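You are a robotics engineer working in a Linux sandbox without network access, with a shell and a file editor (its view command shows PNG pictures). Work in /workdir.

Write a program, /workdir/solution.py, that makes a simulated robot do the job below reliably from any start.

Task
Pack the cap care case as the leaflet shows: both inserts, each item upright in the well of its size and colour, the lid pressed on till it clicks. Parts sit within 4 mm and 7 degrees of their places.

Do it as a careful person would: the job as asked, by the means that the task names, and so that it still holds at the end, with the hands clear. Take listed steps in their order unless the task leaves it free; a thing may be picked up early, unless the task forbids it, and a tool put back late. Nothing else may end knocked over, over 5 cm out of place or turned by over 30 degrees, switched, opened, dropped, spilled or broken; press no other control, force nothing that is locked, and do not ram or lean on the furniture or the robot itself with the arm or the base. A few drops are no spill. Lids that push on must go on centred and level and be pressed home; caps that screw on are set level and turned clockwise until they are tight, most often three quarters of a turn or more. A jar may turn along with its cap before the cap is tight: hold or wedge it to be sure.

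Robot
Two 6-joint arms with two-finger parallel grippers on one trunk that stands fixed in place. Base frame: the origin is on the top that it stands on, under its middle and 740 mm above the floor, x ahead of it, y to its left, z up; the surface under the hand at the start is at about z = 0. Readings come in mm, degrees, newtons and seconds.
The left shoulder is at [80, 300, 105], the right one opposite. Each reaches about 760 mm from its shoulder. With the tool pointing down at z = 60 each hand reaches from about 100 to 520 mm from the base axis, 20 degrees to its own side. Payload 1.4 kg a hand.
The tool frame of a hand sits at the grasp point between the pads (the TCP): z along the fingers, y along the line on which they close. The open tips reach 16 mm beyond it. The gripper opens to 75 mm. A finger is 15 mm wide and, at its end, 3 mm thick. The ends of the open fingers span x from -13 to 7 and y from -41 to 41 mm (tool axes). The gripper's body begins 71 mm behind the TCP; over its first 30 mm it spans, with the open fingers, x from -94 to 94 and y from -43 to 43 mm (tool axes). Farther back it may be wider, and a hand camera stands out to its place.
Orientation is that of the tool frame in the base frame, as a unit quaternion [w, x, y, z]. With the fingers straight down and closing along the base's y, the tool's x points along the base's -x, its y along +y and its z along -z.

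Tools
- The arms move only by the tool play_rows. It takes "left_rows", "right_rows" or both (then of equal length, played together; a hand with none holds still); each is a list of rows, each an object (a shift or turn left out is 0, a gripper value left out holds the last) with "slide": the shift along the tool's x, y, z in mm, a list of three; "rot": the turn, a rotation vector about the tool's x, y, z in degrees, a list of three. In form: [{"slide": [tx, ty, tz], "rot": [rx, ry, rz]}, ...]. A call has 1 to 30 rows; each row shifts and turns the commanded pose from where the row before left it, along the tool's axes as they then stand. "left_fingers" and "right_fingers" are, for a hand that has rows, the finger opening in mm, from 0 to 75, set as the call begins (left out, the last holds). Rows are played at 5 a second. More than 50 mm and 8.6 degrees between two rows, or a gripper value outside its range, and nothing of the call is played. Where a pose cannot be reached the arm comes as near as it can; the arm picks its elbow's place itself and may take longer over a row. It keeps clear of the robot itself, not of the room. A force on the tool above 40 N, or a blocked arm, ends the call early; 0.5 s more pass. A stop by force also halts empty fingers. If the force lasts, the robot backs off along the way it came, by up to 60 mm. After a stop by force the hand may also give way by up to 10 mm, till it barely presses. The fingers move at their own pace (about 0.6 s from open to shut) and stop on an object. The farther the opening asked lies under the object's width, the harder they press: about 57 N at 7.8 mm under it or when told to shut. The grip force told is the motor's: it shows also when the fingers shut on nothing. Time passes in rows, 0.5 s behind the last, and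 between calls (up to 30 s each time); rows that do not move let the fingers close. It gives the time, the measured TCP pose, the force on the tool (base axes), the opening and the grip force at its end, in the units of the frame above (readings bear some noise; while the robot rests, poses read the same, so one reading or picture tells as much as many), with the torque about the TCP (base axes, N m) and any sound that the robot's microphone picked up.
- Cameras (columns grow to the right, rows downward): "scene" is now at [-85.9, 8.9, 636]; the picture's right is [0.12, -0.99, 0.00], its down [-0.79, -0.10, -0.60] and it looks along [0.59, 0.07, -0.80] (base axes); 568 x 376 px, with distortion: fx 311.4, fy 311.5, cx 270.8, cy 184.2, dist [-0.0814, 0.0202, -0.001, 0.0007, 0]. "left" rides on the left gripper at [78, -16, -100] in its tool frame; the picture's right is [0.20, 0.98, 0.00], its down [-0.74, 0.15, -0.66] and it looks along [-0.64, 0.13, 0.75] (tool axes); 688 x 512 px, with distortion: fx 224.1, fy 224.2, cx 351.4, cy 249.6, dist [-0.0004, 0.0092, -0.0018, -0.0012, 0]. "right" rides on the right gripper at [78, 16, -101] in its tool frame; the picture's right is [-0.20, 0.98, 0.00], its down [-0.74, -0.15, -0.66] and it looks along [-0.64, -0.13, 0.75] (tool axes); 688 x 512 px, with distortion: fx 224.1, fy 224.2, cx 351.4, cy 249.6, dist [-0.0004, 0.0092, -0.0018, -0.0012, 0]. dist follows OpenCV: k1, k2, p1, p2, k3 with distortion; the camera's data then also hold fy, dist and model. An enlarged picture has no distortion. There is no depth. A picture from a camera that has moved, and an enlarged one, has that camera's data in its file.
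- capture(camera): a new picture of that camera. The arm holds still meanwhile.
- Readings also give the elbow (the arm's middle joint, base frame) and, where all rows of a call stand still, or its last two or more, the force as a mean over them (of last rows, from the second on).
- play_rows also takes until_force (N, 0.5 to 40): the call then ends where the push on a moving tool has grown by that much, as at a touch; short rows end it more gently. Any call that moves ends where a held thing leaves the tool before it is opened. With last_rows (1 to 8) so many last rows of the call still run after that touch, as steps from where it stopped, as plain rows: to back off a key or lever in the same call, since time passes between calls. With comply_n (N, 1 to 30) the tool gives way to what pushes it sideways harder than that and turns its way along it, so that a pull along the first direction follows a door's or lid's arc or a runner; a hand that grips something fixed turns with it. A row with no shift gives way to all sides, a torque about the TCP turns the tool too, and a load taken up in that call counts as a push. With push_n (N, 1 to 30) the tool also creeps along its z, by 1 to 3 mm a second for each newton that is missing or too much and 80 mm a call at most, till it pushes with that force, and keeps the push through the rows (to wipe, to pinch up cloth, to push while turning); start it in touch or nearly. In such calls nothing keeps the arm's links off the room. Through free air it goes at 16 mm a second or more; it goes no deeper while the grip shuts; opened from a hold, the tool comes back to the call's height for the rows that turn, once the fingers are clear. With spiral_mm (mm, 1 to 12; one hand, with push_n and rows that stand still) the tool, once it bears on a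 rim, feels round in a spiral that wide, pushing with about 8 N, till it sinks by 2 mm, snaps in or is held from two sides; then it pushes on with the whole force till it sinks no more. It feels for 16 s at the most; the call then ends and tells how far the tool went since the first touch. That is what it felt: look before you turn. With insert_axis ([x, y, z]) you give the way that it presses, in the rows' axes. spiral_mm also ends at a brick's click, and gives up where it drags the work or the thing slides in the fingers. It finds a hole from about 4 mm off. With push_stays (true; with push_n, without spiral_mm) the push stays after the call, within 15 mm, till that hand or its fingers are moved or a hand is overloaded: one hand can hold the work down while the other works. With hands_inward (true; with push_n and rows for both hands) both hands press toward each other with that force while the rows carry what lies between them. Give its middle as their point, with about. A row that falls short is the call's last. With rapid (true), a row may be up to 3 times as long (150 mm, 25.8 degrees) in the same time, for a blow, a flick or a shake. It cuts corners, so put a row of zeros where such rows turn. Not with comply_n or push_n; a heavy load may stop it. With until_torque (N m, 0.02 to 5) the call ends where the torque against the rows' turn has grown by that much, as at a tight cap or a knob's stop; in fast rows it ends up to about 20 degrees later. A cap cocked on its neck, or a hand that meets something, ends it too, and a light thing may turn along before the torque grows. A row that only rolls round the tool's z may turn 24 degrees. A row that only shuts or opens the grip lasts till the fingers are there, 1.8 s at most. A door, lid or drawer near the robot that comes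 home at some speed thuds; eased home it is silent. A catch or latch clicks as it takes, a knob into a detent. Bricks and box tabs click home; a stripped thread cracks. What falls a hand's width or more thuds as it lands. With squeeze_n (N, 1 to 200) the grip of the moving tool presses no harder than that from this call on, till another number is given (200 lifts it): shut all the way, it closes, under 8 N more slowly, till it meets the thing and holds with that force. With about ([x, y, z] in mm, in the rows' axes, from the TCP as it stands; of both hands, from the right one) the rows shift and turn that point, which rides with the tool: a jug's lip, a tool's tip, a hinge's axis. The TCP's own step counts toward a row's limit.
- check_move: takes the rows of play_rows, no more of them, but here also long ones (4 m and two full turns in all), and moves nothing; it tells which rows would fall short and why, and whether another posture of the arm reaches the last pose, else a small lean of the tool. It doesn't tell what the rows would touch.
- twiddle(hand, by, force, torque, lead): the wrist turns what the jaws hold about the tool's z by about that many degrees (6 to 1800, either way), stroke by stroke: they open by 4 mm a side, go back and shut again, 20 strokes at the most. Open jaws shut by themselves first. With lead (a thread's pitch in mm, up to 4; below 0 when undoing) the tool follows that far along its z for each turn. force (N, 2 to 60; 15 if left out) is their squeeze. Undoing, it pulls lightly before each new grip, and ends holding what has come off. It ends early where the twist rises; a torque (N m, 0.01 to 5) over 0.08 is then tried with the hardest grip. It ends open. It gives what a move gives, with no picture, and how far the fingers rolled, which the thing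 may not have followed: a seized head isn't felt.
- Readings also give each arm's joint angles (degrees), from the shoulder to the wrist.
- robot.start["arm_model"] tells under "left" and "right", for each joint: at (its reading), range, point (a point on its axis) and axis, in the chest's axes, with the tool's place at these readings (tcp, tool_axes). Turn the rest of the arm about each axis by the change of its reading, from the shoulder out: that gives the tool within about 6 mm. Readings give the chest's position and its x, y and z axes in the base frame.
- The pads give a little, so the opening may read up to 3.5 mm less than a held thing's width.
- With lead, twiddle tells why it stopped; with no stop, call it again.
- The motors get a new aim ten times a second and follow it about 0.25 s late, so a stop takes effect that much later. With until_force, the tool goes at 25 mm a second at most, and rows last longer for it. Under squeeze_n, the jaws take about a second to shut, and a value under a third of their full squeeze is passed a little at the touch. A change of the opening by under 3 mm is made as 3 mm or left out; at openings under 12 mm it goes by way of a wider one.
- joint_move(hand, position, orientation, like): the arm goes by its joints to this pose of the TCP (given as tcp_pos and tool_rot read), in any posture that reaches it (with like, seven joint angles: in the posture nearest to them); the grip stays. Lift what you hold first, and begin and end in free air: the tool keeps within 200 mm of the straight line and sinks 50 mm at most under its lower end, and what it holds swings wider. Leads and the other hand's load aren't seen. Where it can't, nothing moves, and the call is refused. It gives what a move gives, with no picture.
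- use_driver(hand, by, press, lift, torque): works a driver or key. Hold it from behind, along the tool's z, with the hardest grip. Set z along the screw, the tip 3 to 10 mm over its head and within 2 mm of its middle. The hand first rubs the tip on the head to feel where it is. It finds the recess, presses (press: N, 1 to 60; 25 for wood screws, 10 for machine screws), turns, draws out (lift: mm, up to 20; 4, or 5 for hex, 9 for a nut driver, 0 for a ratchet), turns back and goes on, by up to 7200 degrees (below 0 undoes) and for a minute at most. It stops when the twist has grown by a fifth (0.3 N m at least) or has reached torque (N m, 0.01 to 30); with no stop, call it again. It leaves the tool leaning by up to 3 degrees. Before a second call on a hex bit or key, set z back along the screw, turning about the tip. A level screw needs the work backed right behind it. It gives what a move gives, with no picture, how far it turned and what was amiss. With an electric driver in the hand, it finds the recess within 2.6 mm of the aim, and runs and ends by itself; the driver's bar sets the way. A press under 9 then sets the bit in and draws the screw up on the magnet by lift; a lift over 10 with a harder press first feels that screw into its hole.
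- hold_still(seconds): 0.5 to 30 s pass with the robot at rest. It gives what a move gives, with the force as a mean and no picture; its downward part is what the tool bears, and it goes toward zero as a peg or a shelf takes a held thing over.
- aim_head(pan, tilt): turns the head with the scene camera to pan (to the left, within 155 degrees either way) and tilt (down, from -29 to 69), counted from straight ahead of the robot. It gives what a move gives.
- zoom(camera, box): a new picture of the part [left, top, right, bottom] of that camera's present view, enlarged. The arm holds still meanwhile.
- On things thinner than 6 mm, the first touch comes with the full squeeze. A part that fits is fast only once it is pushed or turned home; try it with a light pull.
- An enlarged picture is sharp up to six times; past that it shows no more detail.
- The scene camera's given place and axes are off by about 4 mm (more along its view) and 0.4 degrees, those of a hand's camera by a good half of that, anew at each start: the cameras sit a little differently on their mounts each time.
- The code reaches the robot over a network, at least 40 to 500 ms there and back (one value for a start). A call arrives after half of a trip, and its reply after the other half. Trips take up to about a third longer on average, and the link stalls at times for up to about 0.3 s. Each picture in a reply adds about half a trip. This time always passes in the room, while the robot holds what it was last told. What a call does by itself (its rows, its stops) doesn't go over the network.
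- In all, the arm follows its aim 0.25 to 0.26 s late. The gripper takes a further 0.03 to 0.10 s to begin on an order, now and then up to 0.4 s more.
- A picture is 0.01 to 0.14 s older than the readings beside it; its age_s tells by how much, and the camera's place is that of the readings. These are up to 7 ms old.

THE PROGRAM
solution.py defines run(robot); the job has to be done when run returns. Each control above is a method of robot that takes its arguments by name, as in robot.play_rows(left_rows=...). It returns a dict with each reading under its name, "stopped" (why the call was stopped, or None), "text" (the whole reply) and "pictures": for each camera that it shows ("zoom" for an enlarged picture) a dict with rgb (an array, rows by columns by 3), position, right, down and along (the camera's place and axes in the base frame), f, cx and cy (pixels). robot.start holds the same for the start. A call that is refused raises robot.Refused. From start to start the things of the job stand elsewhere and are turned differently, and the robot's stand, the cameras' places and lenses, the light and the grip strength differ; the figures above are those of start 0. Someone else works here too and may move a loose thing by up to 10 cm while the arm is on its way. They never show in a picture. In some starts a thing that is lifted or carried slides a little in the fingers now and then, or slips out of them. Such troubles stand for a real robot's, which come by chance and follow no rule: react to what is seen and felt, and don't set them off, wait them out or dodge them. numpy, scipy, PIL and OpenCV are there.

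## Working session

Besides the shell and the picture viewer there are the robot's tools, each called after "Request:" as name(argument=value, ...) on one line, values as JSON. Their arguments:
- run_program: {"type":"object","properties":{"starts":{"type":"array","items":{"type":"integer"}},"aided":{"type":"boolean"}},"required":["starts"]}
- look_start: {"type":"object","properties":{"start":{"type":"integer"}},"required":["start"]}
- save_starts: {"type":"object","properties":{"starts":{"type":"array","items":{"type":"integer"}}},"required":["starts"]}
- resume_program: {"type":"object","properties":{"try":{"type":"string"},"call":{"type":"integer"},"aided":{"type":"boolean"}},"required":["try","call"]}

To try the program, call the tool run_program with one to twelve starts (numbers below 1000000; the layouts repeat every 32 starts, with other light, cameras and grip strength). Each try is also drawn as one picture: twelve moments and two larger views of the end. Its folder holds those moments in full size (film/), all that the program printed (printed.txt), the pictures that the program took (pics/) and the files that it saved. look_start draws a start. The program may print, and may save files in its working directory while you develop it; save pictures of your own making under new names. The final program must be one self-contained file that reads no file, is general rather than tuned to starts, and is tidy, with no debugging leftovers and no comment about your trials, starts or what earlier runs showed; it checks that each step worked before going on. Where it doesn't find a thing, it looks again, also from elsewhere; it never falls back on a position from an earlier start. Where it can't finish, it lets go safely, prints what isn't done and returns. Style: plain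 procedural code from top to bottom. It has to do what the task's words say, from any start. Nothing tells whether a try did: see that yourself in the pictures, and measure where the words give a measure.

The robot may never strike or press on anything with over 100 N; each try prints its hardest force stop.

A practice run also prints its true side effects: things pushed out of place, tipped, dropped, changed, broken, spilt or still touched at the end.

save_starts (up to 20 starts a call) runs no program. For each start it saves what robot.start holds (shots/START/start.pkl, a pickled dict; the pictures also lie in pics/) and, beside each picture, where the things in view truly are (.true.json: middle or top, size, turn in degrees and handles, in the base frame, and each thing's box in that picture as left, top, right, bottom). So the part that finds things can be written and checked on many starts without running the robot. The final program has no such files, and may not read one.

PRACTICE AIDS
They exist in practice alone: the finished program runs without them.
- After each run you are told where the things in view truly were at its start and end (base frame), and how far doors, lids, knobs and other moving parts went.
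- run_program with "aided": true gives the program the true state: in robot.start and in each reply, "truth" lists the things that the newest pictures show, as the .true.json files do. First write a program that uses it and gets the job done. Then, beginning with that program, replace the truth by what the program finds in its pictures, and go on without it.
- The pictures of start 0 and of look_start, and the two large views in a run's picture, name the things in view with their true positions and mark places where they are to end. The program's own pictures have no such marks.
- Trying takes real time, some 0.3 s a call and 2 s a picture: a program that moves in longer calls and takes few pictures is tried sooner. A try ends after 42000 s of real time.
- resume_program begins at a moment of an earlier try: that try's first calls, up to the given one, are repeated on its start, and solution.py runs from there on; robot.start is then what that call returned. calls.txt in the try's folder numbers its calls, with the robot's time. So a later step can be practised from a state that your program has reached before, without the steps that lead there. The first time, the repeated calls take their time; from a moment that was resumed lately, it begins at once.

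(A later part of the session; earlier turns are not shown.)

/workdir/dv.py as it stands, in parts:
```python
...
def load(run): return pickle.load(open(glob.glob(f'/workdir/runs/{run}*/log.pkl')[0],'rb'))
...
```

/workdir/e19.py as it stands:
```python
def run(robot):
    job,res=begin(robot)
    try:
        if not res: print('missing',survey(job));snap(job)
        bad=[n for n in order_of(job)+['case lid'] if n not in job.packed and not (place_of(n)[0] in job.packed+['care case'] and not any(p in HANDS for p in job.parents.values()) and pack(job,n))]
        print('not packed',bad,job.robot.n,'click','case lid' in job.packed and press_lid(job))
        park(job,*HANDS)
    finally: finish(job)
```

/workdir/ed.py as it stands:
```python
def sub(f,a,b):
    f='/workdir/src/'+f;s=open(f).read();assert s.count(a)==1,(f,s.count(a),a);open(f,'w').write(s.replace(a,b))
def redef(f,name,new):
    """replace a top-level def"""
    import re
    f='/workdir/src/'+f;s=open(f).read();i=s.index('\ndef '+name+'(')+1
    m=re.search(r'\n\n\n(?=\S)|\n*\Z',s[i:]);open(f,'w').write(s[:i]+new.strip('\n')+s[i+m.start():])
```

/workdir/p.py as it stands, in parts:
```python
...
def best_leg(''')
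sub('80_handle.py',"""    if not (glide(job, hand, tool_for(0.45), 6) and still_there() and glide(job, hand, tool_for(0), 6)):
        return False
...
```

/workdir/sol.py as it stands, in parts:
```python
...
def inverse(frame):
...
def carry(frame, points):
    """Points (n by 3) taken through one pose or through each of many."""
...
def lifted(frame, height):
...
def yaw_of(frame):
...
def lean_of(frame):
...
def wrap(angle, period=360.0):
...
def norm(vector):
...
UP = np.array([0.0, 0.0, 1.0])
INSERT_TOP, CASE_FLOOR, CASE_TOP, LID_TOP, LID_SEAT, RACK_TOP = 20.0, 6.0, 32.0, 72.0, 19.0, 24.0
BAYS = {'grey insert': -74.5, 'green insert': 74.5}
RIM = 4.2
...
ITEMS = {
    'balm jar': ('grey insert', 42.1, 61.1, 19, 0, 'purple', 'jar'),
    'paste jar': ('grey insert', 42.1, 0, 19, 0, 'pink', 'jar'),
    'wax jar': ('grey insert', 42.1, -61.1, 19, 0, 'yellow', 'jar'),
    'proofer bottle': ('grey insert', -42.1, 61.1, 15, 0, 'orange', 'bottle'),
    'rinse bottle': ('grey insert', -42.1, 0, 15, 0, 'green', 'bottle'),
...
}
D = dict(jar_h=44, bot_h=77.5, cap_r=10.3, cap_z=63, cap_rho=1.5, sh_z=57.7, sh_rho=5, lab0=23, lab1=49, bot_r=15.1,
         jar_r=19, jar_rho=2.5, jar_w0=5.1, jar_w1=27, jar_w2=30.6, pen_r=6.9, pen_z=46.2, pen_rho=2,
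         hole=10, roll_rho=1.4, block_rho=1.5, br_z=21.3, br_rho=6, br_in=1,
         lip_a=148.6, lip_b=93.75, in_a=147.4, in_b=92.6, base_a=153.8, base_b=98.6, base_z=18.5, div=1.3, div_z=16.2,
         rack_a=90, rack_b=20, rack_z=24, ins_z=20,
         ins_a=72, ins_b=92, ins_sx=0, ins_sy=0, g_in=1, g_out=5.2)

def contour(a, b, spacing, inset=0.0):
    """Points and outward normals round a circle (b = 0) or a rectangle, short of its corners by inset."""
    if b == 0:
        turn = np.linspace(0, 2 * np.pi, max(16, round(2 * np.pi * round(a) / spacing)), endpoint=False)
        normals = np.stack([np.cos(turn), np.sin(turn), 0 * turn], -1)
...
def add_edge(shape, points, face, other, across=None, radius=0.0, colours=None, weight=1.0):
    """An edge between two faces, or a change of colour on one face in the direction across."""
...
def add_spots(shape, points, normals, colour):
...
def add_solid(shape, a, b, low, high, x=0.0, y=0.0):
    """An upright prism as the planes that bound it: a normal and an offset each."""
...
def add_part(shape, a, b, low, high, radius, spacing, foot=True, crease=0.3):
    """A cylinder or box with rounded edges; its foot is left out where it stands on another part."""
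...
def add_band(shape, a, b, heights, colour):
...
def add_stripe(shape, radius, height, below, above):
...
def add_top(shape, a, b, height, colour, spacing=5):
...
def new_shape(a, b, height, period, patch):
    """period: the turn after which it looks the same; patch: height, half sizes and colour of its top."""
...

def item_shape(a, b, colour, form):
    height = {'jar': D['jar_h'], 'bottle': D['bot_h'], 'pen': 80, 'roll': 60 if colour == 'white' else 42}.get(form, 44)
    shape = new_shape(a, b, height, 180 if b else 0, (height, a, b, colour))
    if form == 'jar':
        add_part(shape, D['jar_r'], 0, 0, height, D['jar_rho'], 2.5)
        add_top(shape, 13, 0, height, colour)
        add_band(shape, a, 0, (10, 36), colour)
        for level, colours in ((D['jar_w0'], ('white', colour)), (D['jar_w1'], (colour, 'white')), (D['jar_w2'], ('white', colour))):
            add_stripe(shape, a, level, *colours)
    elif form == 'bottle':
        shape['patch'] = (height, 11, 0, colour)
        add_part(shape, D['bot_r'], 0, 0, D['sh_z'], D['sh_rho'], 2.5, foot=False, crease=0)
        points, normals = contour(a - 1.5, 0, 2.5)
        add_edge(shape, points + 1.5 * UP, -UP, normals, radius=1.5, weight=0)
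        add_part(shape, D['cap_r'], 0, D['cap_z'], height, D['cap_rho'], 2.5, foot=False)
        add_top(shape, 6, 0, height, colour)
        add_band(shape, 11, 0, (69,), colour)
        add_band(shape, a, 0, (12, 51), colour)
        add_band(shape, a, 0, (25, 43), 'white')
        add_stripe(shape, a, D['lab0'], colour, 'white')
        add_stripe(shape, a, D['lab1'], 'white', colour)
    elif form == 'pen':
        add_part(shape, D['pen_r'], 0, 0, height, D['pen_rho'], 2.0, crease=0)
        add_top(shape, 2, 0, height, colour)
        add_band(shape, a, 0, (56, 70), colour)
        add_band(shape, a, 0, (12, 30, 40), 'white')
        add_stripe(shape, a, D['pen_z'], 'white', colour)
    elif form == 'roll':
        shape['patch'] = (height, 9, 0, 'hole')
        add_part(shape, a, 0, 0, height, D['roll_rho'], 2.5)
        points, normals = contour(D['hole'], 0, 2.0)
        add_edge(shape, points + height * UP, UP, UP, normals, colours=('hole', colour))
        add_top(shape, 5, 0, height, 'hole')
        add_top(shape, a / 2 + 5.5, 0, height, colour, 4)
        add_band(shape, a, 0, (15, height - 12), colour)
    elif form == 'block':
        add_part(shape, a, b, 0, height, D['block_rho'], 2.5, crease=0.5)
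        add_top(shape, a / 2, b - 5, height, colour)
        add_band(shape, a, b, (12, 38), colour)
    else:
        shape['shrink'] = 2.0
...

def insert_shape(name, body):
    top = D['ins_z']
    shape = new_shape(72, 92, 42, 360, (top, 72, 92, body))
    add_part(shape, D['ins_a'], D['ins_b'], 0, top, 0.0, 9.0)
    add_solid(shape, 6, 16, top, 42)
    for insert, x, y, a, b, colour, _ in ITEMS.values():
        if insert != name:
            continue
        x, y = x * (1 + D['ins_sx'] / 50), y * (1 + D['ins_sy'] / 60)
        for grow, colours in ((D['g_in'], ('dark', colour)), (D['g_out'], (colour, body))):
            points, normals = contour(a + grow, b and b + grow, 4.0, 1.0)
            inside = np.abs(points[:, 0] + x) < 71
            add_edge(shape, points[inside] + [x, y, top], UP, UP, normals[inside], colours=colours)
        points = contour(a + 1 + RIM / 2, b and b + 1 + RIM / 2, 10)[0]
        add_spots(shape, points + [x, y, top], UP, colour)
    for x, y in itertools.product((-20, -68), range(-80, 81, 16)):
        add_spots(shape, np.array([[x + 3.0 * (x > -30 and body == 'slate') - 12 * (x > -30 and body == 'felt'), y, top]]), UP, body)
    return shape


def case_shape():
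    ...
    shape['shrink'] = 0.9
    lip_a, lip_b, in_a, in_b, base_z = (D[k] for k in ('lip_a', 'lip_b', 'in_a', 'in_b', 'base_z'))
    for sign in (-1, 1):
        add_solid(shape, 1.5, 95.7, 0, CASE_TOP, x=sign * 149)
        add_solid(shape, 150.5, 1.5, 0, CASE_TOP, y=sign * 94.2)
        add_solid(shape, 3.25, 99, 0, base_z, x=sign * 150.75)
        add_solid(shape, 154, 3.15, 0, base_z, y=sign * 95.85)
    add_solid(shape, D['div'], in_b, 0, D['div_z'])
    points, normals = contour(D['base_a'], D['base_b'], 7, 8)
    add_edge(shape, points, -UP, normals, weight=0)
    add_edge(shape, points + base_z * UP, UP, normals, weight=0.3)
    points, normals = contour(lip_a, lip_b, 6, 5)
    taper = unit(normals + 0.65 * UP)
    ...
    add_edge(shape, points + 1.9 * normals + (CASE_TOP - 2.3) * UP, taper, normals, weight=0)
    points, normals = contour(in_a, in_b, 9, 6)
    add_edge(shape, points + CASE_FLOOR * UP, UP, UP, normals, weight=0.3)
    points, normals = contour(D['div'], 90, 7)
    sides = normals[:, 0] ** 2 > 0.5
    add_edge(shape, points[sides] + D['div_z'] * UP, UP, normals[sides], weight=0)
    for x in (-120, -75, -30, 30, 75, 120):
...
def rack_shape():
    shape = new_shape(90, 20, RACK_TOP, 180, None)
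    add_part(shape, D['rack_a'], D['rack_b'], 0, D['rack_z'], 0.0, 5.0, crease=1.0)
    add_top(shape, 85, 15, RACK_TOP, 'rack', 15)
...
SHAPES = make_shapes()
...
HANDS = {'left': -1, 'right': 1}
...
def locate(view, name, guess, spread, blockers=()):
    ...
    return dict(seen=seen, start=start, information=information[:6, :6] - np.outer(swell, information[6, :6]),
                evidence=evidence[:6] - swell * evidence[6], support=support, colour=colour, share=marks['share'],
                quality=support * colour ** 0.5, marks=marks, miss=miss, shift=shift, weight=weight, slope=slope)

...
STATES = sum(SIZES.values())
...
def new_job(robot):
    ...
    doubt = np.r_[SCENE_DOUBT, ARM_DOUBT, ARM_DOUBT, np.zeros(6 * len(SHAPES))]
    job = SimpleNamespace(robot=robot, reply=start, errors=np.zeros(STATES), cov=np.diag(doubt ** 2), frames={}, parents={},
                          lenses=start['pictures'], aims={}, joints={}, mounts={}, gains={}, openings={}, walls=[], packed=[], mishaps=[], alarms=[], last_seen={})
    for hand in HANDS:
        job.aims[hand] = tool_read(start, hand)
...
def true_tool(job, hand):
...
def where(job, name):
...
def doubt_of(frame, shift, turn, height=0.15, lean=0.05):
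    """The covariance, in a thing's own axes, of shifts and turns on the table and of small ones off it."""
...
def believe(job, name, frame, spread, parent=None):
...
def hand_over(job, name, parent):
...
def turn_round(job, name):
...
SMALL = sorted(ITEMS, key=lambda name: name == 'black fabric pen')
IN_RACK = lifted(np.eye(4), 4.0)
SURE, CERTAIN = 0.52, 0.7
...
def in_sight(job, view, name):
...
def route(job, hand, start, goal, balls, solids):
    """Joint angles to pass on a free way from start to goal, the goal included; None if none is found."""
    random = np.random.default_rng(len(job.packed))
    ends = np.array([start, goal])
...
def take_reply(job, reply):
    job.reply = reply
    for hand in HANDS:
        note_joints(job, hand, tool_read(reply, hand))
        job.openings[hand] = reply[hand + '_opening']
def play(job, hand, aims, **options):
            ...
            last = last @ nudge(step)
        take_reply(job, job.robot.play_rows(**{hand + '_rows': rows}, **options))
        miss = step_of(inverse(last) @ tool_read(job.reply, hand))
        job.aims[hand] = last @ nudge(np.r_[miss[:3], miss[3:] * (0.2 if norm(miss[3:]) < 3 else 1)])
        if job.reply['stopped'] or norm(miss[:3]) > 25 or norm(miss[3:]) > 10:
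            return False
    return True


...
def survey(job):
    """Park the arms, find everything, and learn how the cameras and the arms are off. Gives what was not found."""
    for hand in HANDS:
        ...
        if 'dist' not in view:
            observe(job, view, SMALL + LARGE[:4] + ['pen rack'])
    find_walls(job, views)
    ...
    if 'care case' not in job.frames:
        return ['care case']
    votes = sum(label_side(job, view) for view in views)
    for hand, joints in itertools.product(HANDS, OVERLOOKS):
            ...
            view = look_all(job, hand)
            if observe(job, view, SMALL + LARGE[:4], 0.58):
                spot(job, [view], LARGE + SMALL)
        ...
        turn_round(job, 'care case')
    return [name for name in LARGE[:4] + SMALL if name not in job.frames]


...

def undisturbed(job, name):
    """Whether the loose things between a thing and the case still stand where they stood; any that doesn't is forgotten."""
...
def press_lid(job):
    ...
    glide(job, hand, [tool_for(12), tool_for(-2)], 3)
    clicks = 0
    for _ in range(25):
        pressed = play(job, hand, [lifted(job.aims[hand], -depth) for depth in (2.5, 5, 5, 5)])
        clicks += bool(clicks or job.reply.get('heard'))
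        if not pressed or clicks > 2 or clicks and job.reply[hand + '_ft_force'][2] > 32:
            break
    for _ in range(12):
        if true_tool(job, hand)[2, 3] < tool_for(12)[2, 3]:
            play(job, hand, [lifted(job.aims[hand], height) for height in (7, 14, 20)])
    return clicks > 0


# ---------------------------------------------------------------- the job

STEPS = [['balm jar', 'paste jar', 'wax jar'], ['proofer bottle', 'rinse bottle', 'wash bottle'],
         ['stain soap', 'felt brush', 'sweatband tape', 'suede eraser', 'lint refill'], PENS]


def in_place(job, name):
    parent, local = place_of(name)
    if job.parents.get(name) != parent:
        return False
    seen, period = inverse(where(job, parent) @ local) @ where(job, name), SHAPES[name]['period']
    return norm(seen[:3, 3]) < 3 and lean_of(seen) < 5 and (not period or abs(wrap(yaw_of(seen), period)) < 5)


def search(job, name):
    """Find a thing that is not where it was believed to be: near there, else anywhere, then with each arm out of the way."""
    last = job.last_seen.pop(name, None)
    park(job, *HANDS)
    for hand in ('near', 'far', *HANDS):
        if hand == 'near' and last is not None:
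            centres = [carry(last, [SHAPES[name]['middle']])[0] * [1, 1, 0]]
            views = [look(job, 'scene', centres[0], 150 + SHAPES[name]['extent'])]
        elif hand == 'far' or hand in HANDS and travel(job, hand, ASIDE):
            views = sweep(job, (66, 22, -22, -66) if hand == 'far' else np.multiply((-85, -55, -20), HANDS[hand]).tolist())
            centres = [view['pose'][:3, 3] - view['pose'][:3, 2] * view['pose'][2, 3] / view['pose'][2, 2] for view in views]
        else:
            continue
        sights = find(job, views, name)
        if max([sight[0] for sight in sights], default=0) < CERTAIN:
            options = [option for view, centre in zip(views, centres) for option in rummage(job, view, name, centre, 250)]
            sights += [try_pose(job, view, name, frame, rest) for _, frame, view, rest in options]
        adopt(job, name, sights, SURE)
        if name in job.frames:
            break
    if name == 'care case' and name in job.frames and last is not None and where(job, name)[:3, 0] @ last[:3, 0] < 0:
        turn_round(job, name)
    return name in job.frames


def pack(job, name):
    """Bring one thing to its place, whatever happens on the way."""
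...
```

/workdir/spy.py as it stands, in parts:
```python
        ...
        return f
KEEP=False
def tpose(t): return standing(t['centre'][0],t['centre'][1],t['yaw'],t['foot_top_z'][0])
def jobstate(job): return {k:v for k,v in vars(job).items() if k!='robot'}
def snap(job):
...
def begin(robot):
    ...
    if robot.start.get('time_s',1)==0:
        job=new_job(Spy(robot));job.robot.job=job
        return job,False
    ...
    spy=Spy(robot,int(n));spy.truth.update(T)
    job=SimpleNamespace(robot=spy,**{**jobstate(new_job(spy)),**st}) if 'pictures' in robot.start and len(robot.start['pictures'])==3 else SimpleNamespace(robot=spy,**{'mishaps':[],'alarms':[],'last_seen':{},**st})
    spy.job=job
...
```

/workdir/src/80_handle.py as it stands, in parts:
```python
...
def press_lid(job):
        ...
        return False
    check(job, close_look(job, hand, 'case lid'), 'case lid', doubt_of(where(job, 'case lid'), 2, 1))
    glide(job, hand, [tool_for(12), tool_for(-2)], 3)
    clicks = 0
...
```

```bash
cd /workdir && rm -rf src_038 && cp -r src src_038 && cat > /tmp/e.py <<'EOF'
from ed import *
# ---- shapes: inline the table of sizes
f='20_shapes.py'
s=open('/workdir/src/'+f).read()
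i=s.index("D = dict(");j=s.index("\n\n\ndef contour")
open('/workdir/src/'+f,'w').write(s[:i].rstrip('\n')+s[j:])
redef(f,'item_shape','''
def item_shape(a, b, colour, form):
    height = {'bottle': 77.5, 'pen': 80, 'roll': 60 if colour == 'white' else 42}.get(form, 44)
    shape = new_shape(a, b, height, 180 if b else 0, (height, a, b, colour))
    if form == 'jar':
        add_part(shape, a, 0, 0, height, 2.5, 2.5)
        add_top(shape, 13, 0, height, colour)
        add_band(shape, a, 0, (10, 36), colour)
        for level, colours in ((5.1, ('white', colour)), (27, (colour, 'white')), (30.6, ('white', colour))):
            add_stripe(shape, a, level, *colours)
    elif form == 'bottle':
        shape['patch'] = (height, 11, 0, colour)
        add_part(shape, 15.1, 0, 0, 57.7, 5, 2.5, foot=False, crease=0)
        points, normals = contour(a - 1.5, 0, 2.5)
        add_edge(shape, points + 1.5 * UP, -UP, normals, radius=1.5, weight=0)
        add_part(shape, 10.3, 0, 63, height, 1.5, 2.5, foot=False)
        add_top(shape, 6, 0, height, colour)
        add_band(shape, 11, 0, (69,), colour)
        add_band(shape, a, 0, (12, 51), colour)
        add_band(shape, a, 0, (25, 43), 'white')
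        add_stripe(shape, a, 23, colour, 'white')
        add_stripe(shape, a, 49, 'white', colour)
    elif form == 'pen':
        add_part(shape, 6.9, 0, 0, height, 2, 2.0, crease=0)
        add_top(shape, 2, 0, height, colour)
        add_band(shape, a, 0, (56, 70), colour)
        add_band(shape, a, 0, (12, 30, 40), 'white')
        add_stripe(shape, a, 46.2, 'white', colour)
    elif form == 'roll':
        shape['patch'] = (height, 9, 0, 'hole')
        add_part(shape, a, 0, 0, height, 1.4, 2.5)
        points, normals = contour(10, 0, 2.0)
        add_edge(shape, points + height * UP, UP, UP, normals, colours=('hole', colour))
        add_top(shape, 5, 0, height, 'hole')
        add_top(shape, a / 2 + 5.5, 0, height, colour, 4)
        add_band(shape, a, 0, (15, height - 12), colour)
    elif form == 'block':
        add_part(shape, a, b, 0, height, 1.5, 2.5, crease=0.5)
        add_top(shape, a / 2, b - 5, height, colour)
        add_band(shape, a, b, (12, 38), colour)
    else:
        shape['shrink'] = 2.0
        add_part(shape, a, b, 21.3, height, 6, 2.5, foot=False, crease=0)
        add_part(shape, a - 1, b - 1, 0, 21.3, 2.0, 4.0, crease=0)
        add_top(shape, a / 2, b - 6, height, colour)
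        add_band(shape, a, b, (33,), colour)
        add_band(shape, a - 1, b - 1, (10,), 'dark')
    return shape
''')
redef(f,'insert_shape','''
def insert_shape(name, body):
    """A slab with a handle in its middle and a coloured rim round each well."""
    shape = new_shape(72, 92, 42, 360, (INSERT_TOP, 72, 92, body))
    add_part(shape, 72, 92, 0, INSERT_TOP, 0.0, 9.0)
    add_solid(shape, 6, 16, INSERT_TOP, 42)
    for insert, x, y, a, b, colour, _ in ITEMS.values():
        if insert != name:
            continue
        for grow, colours in ((1, ('dark', colour)), (1 + RIM, (colour, body))):
            points, normals = contour(a + grow, b and b + grow, 4.0, 1.0)
            inside = np.abs(points[:, 0] + x) < 71
            add_edge(shape, points[inside] + [x, y, INSERT_TOP], UP, UP, normals[inside], colours=colours)
        points = contour(a + 1 + RIM / 2, b and b + 1 + RIM / 2, 10)[0]
        add_spots(shape, points + [x, y, INSERT_TOP], UP, colour)
    for x, y in itertools.product((-17 if body == 'slate' else -32, -68), range(-80, 81, 16)):
        add_spots(shape, np.array([[x, y, INSERT_TOP]]), UP, body)
    return shape
''')
sub(f,"""    lip_a, lip_b, in_a, in_b, base_z = (D[k] for k in ('lip_a', 'lip_b', 'in_a', 'in_b', 'base_z'))
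""","""    ledge, rib = 18.5, 16.2
""")
sub(f,"3.25, 99, 0, base_z,","3.25, 99, 0, ledge,")
sub(f,"3.15, 0, base_z,","3.15, 0, ledge,")
sub(f,"add_solid(shape, D['div'], in_b, 0, D['div_z'])","add_solid(shape, 1.3, 92.6, 0, rib)")
sub(f,"contour(D['base_a'], D['base_b'], 7, 8)","contour(153.8, 98.6, 7, 8)")
sub(f,"points + base_z * UP","points + ledge * UP")
sub(f,"contour(lip_a, lip_b, 6, 5)","contour(148.6, 93.75, 6, 5)")
sub(f,"contour(in_a, in_b, 9, 6)","contour(147.4, 92.6, 9, 6)")
sub(f,"contour(D['div'], 90, 7)","contour(1.3, 90, 7)")
sub(f,"D['div_z'] * UP","rib * UP")
sub(f,"D['rack_a'], D['rack_b'], 0, D['rack_z']","90, 20, 0, RACK_TOP")
sub('40_vision.py',"""                evidence=evidence[:6] - swell * evidence[6], support=support, colour=colour, share=marks['share'],
                quality=support * colour ** 0.5, marks=marks, miss=miss, shift=shift, weight=weight, slope=slope)""",
"""                evidence=evidence[:6] - swell * evidence[6], support=support, quality=support * colour ** 0.5, share=marks['share'])""")
EOF
python3 -c "
import sol,pickle
pickle.dump(sol.SHAPES,open('/tmp/shapes_old.pkl','wb'))" && PYTHONPATH=. python3 /tmp/e.py && ./build.sh && python3 -c "
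import sol,pickle,numpy as np
o=pickle.load(open('/tmp/shapes_old.pkl','rb'))
for n,s in sol.SHAPES.items():
    print(n,np.abs(s['edges']-o[n]['edges']).max(),np.abs(s['spots']-o[n]['spots']).max(),max(np.abs(a-b).max() for a,b in zip(s['solids'],o[n]['solids'])))
"; grep -n "D\[" src/*.py; grep -h -o "'heard': [^,]*" -r runs/037_start66/calls.txt | head; python3 - <<'EOF'
import pickle
import collections
for d in ('037_start66','035_start67','037_start71'):
    log=pickle.load(open(f'/workdir/runs/{d}/log.pkl','rb'))
    print(d,[(i,r['heard']) for i,(k,kw,r) in enumerate(log) if r.get('heard')], log[-1][2].keys())
EOF
```

```text
balm jar 0.0 0.0 0.0
paste jar 0.0 0.0 0.0
wax jar 0.0 0.0 0.0
proofer bottle 0.0 0.0 0.0
rinse bottle 0.0 0.0 0.0
wash bottle 0.0 0.0 0.0
lint refill 0.0 0.0 0.0
stain soap 0.0 0.0 0.0
felt brush 0.0 0.0 0.0
sweatband tape 0.0 0.0 0.0
suede eraser 0.0 0.0 0.0
teal fabric pen 0.0 0.0 0.0
purple fabric pen 0.0 0.0 0.0
black fabric pen 0.0 0.0 0.0
red fabric pen 0.0 0.0 0.0
grey insert 0.0 0.0 0.0
green insert 0.0 0.0 0.0
care case 0.0 0.0 0.0
case lid 0.0 0.0 0.0
pen rack 0.0 0.0 0.0
leaflet 0.0 0.0 0.0
037_start66 [(420, 'snap')] dict_keys(['stopped', 'text', 'time_s', 'left_tcp_pos', 'left_tool_rot', 'left_ft_force', 'left_moment', 'left_opening', 'left_finger_force', 'left_joint angles', 'left_elbow', 'right_tcp_pos', 'right_tool_rot', 'right_ft_force', 'right_moment', 'right_opening', 'right_finger_force', 'right_joint angles', 'right_elbow', "right joints allow a turn about the tool's z of", 'chest position', 'chest axes', 'head pan, tilt', 'truth'])
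035_start67 [(498, 'snap')] dict_keys(['stopped', 'text', 'time_s', 'left_tcp_pos', 'left_tool_rot', 'left_ft_force', 'left_moment', 'left_opening', 'left_finger_force', 'left_joint angles', 'left_elbow', 'right_tcp_pos', 'right_tool_rot', 'right_ft_force', 'right_moment', 'right_opening', 'right_finger_force', 'right_joint angles', 'right_elbow', "right joints allow a turn about the tool's z of", 'chest position', 'chest axes', 'head pan, tilt', 'truth'])
037_start71 [(529, 'snap')] dict_keys(['stopped', 'text', 'time_s', 'left_tcp_pos', 'left_tool_rot', 'left_ft_force', 'left_moment', 'left_opening', 'left_finger_force', 'left_joint angles', 'left_elbow', 'right_tcp_pos', 'right_tool_rot', 'right_ft_force', 'right_moment', 'right_opening', 'right_finger_force', 'right_joint angles', 'right_elbow', "left joints allow a turn about the tool's z of", 'chest position', 'chest axes', 'head pan, tilt', 'truth'])
```

```bash
cd /workdir && python3 - <<'EOF'
import pickle,glob
for d in sorted(glob.glob('runs/03[57]_start*')):
    log=pickle.load(open(f'{d}/log.pkl','rb'))
    for i,(k,kw,r) in enumerate(log):
        if r.get('heard'):
            h='left' if 'left_rows' in kw else 'right'
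            print(d,r['heard'],[round(log[j][2][h+'_ft_force'][2]) for j in range(i-8,min(i+5,len(log)))], [l for l in r['text'].split('\n') if 'heard' in l])
EOF
```

```text
Traceback (most recent call last):
  File "<stdin>", line 7, in <module>
KeyError: 'left_ft_force'
```

```bash
cd /workdir && python3 - <<'EOF'
import pickle,glob
for d in sorted(glob.glob('runs/03[57]_start*')):
    log=pickle.load(open(f'{d}/log.pkl','rb'))
    for i,(k,kw,r) in enumerate(log):
        if r.get('heard'):
            h='left' if 'left_rows' in kw else 'right'
            print(d,r['heard'],[round(log[j][2].get(h+'_ft_force',[0,0,-99])[2]) for j in range(i-8,min(i+5,len(log)))], [l for l in r['text'].split('\n') if 'heard' in l])
EOF
```

```text
runs/035_start65 snap [-99, 3, 4, 7, 10, 12, 15, 16, 19, 23, 24, 11, 0] ['heard: snap']
runs/035_start67 snap [0, -99, 3, 7, 7, 12, 15, 16, 19, 22, 23, 9, 0] ['heard: snap']
runs/035_start82 snap [-99, 3, 7, 9, 11, 14, 16, 18, 21, 22, 23, 13, 4] ['heard: snap']
runs/037_start66 snap [3, 5, 7, 10, 12, 13, 16, 17, 18, 21, 22, 11, 2] ['heard: snap']
runs/037_start71 snap [2, -1, -99, 3, 7, 12, 14, 16, 20, 22, 26, 8, -2] ['heard: snap']
runs/037_start75 snap [5, 10, 10, 13, 14, 16, 18, 20, 21, 22, 24, 17, 6] ['heard: snap']
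runs/037_start76 snap [0, -99, 3, 6, 10, 12, 15, 18, 20, 22, 26, 12, 0] ['heard: snap']
runs/037_start77 snap [0, -99, -2, 5, 7, 11, 13, 17, 21, 22, 23, 11, -2] ['heard: snap']
runs/037_start89 snap [-99, 3, 6, 8, 11, 14, 15, 18, 22, 23, 25, 13, 1] ['heard: snap']
runs/037_start94 snap [5, 8, 9, 10, 13, 15, 16, 17, 20, 22, 23, 13, 5] ['heard: snap']
```

```bash
cd /workdir && cat > /tmp/e.py <<'EOF'
from ed import *
sub('45_belief.py',"""    job = SimpleNamespace(robot=robot, reply=start, errors=np.zeros(STATES), cov=np.diag(doubt ** 2), frames={}, parents={},
                          lenses=start['pictures'], aims={}, joints={}, mounts={}, gains={}, openings={}, walls=[], packed=[], mishaps=[], alarms=[], last_seen={})
""","""    job = SimpleNamespace(robot=robot, reply=start, lenses=start['pictures'], gains={},
                          aims={}, joints={}, mounts={}, openings={},
                          errors=np.zeros(STATES), cov=np.diag(doubt ** 2), frames={}, parents={}, walls=[], bare=None,
                          last_seen={}, alarms=[], mishaps=[], packed=[], clicked=False)
""")
sub('60_move.py',"""    job.reply = reply
""","""    job.reply = reply
    job.clicked |= any(sound in str(reply.get('heard')) for sound in ('snap', 'click'))
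""")
sub('60_move.py',"""        take_reply(job, job.robot.play_rows(**{hand + '_rows': rows}, **options))
""","""        try:
            take_reply(job, job.robot.play_rows(**{hand + '_rows': rows}, **options))
        except job.robot.Refused:
            return False
""")
sub('55_clear.py',"default_rng(len(job.packed))","default_rng([len(job.packed), len(job.mishaps)])")
redef('80_handle.py','undisturbed','''
def patrol(job, view, names):
    """Forget any of the named things that a view, and then a closer one, fails to show where it should be."""
    for name in names:
        fit = measure(job, view, name) if in_sight(job, view, name) else None
        if fit and fit['share'] > 0.5 and fit['quality'] < 0.4 and job.alarms.count(name) < 2:
            if not check(job, close_look(job, 'scene', name), name, doubt_of(where(job, name), 2, 2)):
                job.alarms.append(name)
                forget(job, name)


def undisturbed(job, name):
    """Whether the loose things between a thing and the case still stand where they stood."""
    loose = [other for other in NEEDED if other in job.frames and not job.parents[other] and other not in (name, *job.parents.values())]
    patrol(job, look(job, 'scene', 0.7 * where(job, name)[:3, 3] + 0.3 * where(job, 'care case')[:3, 3], 300), loose)
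    return not job.last_seen
''')
sub('50_find.py',"""IN_RACK =""","""NEEDED = SMALL + LARGE[:4]
IN_RACK =""")
sub('70_survey.py',"observe(job, view, SMALL + LARGE[:4] + ['pen rack'])","observe(job, view, NEEDED + ['pen rack'])")
sub('70_survey.py',"observe(job, view, SMALL + LARGE[:4], 0.58)","observe(job, view, NEEDED, 0.58)")
sub('70_survey.py',"        return ['care case']\n","        return False\n")
sub('70_survey.py',"    return [name for name in LARGE[:4] + SMALL if name not in job.frames]\n","    return True\n")
sub('70_survey.py',"Gives what was not found.","False if the case isn't found.")
sub('80_handle.py',"""    clicks = 0
    for _ in range(25):
        pressed = play(job, hand, [lifted(job.aims[hand], -depth) for depth in (2.5, 5, 5, 5)])
        clicks += bool(clicks or job.reply.get('heard'))
        if not pressed or clicks > 2 or clicks and job.reply[hand + '_ft_force'][2] > 32:
            break
""","""    since_click = 0
    for _ in range(25):
        pressed = play(job, hand, [lifted(job.aims[hand], -depth) for depth in (2.5, 5, 5, 5)])
        since_click += job.clicked
        if not pressed or since_click > 2 or job.clicked and job.reply[hand + '_ft_force'][2] > 32:
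            break
""")
sub('80_handle.py',"    return clicks > 0\n","    return job.clicked\n")
open('/workdir/src/90_run.py','w').write('''# ---------------------------------------------------------------- the job

STEPS = [['balm jar', 'paste jar', 'wax jar'], ['proofer bottle', 'rinse bottle', 'wash bottle'],
         ['stain soap', 'felt brush', 'sweatband tape', 'suede eraser', 'lint refill'], PENS]


def near_place(job, name, shift, turn):
    """Whether a thing stands within so many mm and degrees of its place."""
    parent, local = place_of(name)
    seen, period = inverse(where(job, parent) @ local) @ where(job, name), SHAPES[name]['period']
    return norm(seen[:3, 3]) < shift and lean_of(seen) < turn and (not period or abs(wrap(yaw_of(seen), period)) < turn)


def in_place(job, name):
    return job.parents.get(name) == place_of(name)[0] and near_place(job, name, 3, 5)


def home_already(job, name):
    """Whether the head sees a lost thing in its place after all; if so, it is believed to be there."""
    parent, local = place_of(name)
    if name == 'care case' or parent not in job.packed + ['care case'] or parent not in job.frames:
        return False
    frame = where(job, parent) @ local
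    believe(job, name, frame, doubt_of(frame, 0.7, 1), parent)
    view = close_look(job, 'scene', name)
    fit = measure(job, view, name)
    if fit and fit['share'] > 0.2 and fit['quality'] > SURE:
        return True
    del job.frames[name], job.parents[name]
    return False


def search(job, name):
    """Find a thing that is not where it was believed to be: near there, else anywhere, then with each arm out of the way."""
    last = job.last_seen.pop(name, None)
    park(job, *HANDS)
    if last is not None and home_already(job, name):
        return True
    for hand in ('near', 'far', *HANDS):
        if hand == 'near' and last is not None:
            centres = [carry(last, [SHAPES[name]['middle']])[0] * [1, 1, 0]]
            views = [look(job, 'scene', centres[0], 150 + SHAPES[name]['extent'])]
        elif hand == 'far' or hand in HANDS and travel(job, hand, ASIDE):
            views = sweep(job, (66, 22, -22, -66) if hand == 'far' else np.multiply((-85, -55, -20), HANDS[hand]).tolist())
            centres = [view['pose'][:3, 3] - view['pose'][:3, 2] * view['pose'][2, 3] / view['pose'][2, 2] for view in views]
        else:
            continue
        sights = find(job, views, name)
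        if max([sight[0] for sight in sights], default=0) < CERTAIN:
            options = [option for view, centre in zip(views, centres) for option in rummage(job, view, name, centre, 250)]
            sights += [try_pose(job, view, name, frame, rest) for _, frame, view, rest in options]
        adopt(job, name, sights, SURE)
        if name in job.frames:
            break
    if name == 'care case' and name in job.frames and last is not None and where(job, name)[:3, 0] @ last[:3, 0] < 0:
        turn_round(job, name)
    return name in job.frames


def let_go(job):
    """Set down what a hand still holds: in a free place if it can be, else straight below."""
    for name in [name for name in job.frames if job.parents[name] in HANDS]:
        for _ in range(3):
            leg = job.parents.get(name) in HANDS and plan(job, name, onward=False)
            if leg and not put(job, leg):
                job.mishaps.append((leg.hand, leg.end))
        hand = job.parents.get(name)
        if hand in HANDS:
            height = carry(where(job, name), body_balls(name)[:, :3])[:, 2].min()
            glide(job, hand, lifted(true_tool(job, hand), -height), 4, until_force=10)
            work_fingers(job, hand, job.openings[hand] + GAPE)
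            hand_over(job, name, None)
            glide(job, hand, backed_off(name, true_tool(job, hand)), 8)
            forget(job, name)


def pack(job, name):
    """Bring one thing to its place, whatever happens on the way; the hands end empty."""
    job.mishaps, doubted = [], False
    for _ in range(14):
        for lost in list(job.last_seen):
            search(job, lost)
            job.mishaps = []
        if not all(needed in job.frames or search(job, needed) for needed in ('care case', place_of(name)[0], name)):
            break
        if in_place(job, name):
            job.packed.append(name)
            return True
        leg, held = plan(job, name), job.parents[name] in HANDS
        if leg is None:
            if held or doubted:
                break
            forget(job, name)
            doubted = True
        elif not held and not take(job, leg):
            job.mishaps += [(leg.hand, leg.start)] * (job.parents.get(name) != leg.hand)
        elif not put(job, leg):
            job.mishaps.append((leg.hand, leg.end))
    let_go(job)
    return False


def pack_step(job, names):
    """Pack the things of one step of the leaflet; one that fails gets another turn after the others."""
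    for name in names * 2:
        if name not in job.packed:
            pack(job, name)
    return all(name in job.packed for name in names)


def inspect(job):
    """Look over the wells once more. An item that doesn't show there, but somewhere else, is packed anew."""
    park(job, *HANDS)
    patrol(job, close_look(job, 'scene', 'care case'), ITEMS)
    strays = [name for name in list(job.last_seen) if search(job, name) and not in_place(job, name)]
    job.packed = [name for name in job.packed if name not in strays]
    return pack_step(job, strays)


def close_case(job):
    """Set the lid on and press it till it clicks; without a click it is sought and set on anew."""
    job.clicked = False
    for _ in range(3):
        if pack(job, 'case lid') and press_lid(job):
            return True
        if 'case lid' in job.frames:
            forget(job, 'case lid')
    return False


def run(robot):
    job, closed = new_job(robot), False
    try:
        if survey(job) or survey(job):
            inserts = sorted(BAYS, key=lambda name: -(where(job, 'care case') @ place_of(name)[1])[1, 3])
            closed = all(pack_step(job, names) for names in [inserts, *STEPS]) and inspect(job) and close_case(job)
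    except robot.Refused as refusal:
        print('The robot refused a call:', refusal)
        let_go(job)
    park(job, *HANDS)
    if closed:
        print('The case is packed and its lid has clicked home.')
    else:
        print('Not done:', ', '.join([name for name in [*BAYS, *ITEMS] if name not in job.packed] + ['closing the lid']))
''')
s=open('/workdir/spy.py').read()
s=s.replace("job=new_job(Spy(robot))","job=_new_job(Spy(robot))").replace("jobstate(new_job(spy))","jobstate(_new_job(spy))").replace("'alarms':[],","'alarms':[],'clicked':False,").replace("KEEP=False\n","KEEP=False\n_new_job=new_job\n")
s+='''
_home=home_already
def home_already(job,name):
    FITS.clear();r=_home(job,name)
    if FITS: note(job,'NOTE home_already',name,r,[f and (round(f['quality'],2),round(f['share'],2)) for f in FITS])
    return r
_patrol=patrol
def patrol(job,view,names):
    if names is ITEMS:
        note(job,'inspect',[(n[:5],)+((round(float(f['quality']),2),round(f['share'],1)) if f else ()) for n in names for f in [_measure(job,view,n)]])
    _patrol(job,view,names)
_let_go=let_go
def let_go(job): note(job,'NOTE let_go',[n for n in job.frames if job.parents[n] in HANDS]);_let_go(job)
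'''
open('/workdir/spy.py','w').write(s)
open('/workdir/e19.py','w').write('''
_run,_survey=run,survey
def run(robot):
    global new_job,survey
    job,res=begin(robot)
    new_job=lambda r: job
    def survey(job):
        if res: return True
        r=_survey(job);print('missing',[n for n in NEEDED if n not in job.frames]);snap(job);return r
    try: _run(robot)
    finally: print(job.robot.n);finish(job)
''')
EOF
PYTHONPATH=. python3 /tmp/e.py && ./build.sh spy.py e19.py && python3 -c "import solution" && python3 -m pyflakes sol.py 2>&1 | head
```

```text
python3.13: No module named pyflakes
```

```bash
cd /workdir && cat > /tmp/e.py <<'EOF'
from ed import *
redef('90_run.py','home_already','''
def home_already(job, name, last):
    """Whether the head sees a thing, last known near its place, in that place; if so, it is believed to be there."""
    parent, local = place_of(name)
    if last is None or name == parent or parent not in job.frames:
        return False
    frame = where(job, parent) @ local
    if norm(frame[:2, 3] - last[:2, 3]) > 40:
        return False
    believe(job, name, frame, doubt_of(frame, 0.7, 1), parent)
    fit = measure(job, close_look(job, 'scene', name), name)
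    if fit and fit['share'] > 0.2 and fit['quality'] > SURE:
        return True
    del job.frames[name], job.parents[name]
    return False
''')
sub('90_run.py',"if last is not None and home_already(job, name):","if home_already(job, name, last):")
sub('90_run.py',"without a click it is sought and set on anew","without a click it is sought afresh")
redef('90_run.py','in_place','''
def in_place(job, name):
    parent, local = place_of(name)
    if job.parents.get(name) != parent:
        return False
    seen, period = inverse(where(job, parent) @ local) @ where(job, name), SHAPES[name]['period']
    return norm(seen[:3, 3]) < 3 and lean_of(seen) < 5 and (not period or abs(wrap(yaw_of(seen), period)) < 5)
''')
s=open('/workdir/src/90_run.py').read()
i=s.index('def near_place');j=s.index('def in_place')
open('/workdir/src/90_run.py','w').write(s[:i]+s[j:])
sub('80_handle.py',"""    check(job, close_look(job, hand, 'case lid'), 'case lid', doubt_of(where(job, 'case lid'), 2, 1))
""","""    if not check(job, close_look(job, hand, 'case lid'), 'case lid', doubt_of(where(job, 'case lid'), 2, 1)):
        return False
""")
s=open('/workdir/spy.py').read()
s=s.replace("def home_already(job,name):","def home_already(job,name,last):").replace("_home(job,name)","_home(job,name,last)")
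open('/workdir/spy.py','w').write(s)
EOF
PYTHONPATH=. python3 /tmp/e.py && ./build.sh spy.py e19.py && python3 -c "import solution"; grep -h "check.*case lid" runs/03[57]_start*/notes.txt | awk '{print $3,$6}' | tr '\n' ';' | cut -c1-1500
```

```text
left 0.88/0.8;left 0.84/0.7;left 0.81/0.6;left 0.90/0.6;left 0.89/0.6;left 0.89/0.6;left 0.90/0.6;left 0.86/0.8;left 0.90/0.8;left 0.84/0.7;left 0.80/0.7;left 0.82/0.8;left 0.84/0.7;left 0.81/0.7;left 0.81/0.6;left 0.88/0.6;left 0.88/0.6;left 0.87/0.6;left 0.86/0.8;right 0.88/0.8;left 0.82/0.7;left 0.82/0.6;left 0.29/0.5;left 0.77/0.5;left 0.77/0.5;left 0.81/0.7;left 0.81/0.7;left 0.83/0.7;left 0.74/0.5;left 0.73/0.5;left 0.75/0.5;left 0.78/0.7;left 0.76/0.8;left 0.85/0.7;left 0.81/0.7;left 0.36/0.5;left 0.90/0.5;left 0.91/0.5;left 0.92/0.5;left 0.92/0.5;left 0.91/0.7;right 0.86/0.8;left 0.86/0.7;left 0.83/0.7;left 0.35/0.5;left 0.87/0.7;left 0.87/0.7;left 0.83/0.7;left 0.78/0.5;left 0.84/0.7;left 0.82/0.7;left 0.82/0.7;left 0.80/0.5;left 0.86/0.5;left 0.80/0.5;left 0.81/0.5;left 0.79/0.5;left 0.81/0.5;left 0.79/0.7;left 0.84/0.8;left 0.83/0.7;left 0.73/0.7;left 0.67/0.6;left 0.88/0.6;left 0.83/0.6;left 0.75/0.6;left 0.86/0.8;right 0.86/0.8;left 0.89/0.7;left 0.90/0.7;left 0.85/0.7;left 0.35/0.5;left 0.82/0.6;left 0.85/0.6;left 0.81/0.6;left 0.88/0.7;right 0.81/0.7;right 0.85/0.7;right 0.82/0.5;right 0.80/0.5;right 0.80/0.5;right 0.79/0.5;right 0.77/0.5;right 0.84/0.7;right 0.84/0.7;left 0.83/0.7;left 0.81/0.7;left 0.41/0.5;left 0.80/0.6;left 0.83/0.6;left 0.91/0.7;right 0.96/0.7;right 0.93/0.7;right 0.92/0.5;right 0.30/0.5;right 0.84/0.6;right 0.83/0.6;right 0.82/0.6;right 0.82/0.6;right 0.86/0.7;right 0.90/0.7;left 0.79/0.7;left 0.78/0.7;left 0.77/0.7;left 0.74/0.6;left 0.8
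```

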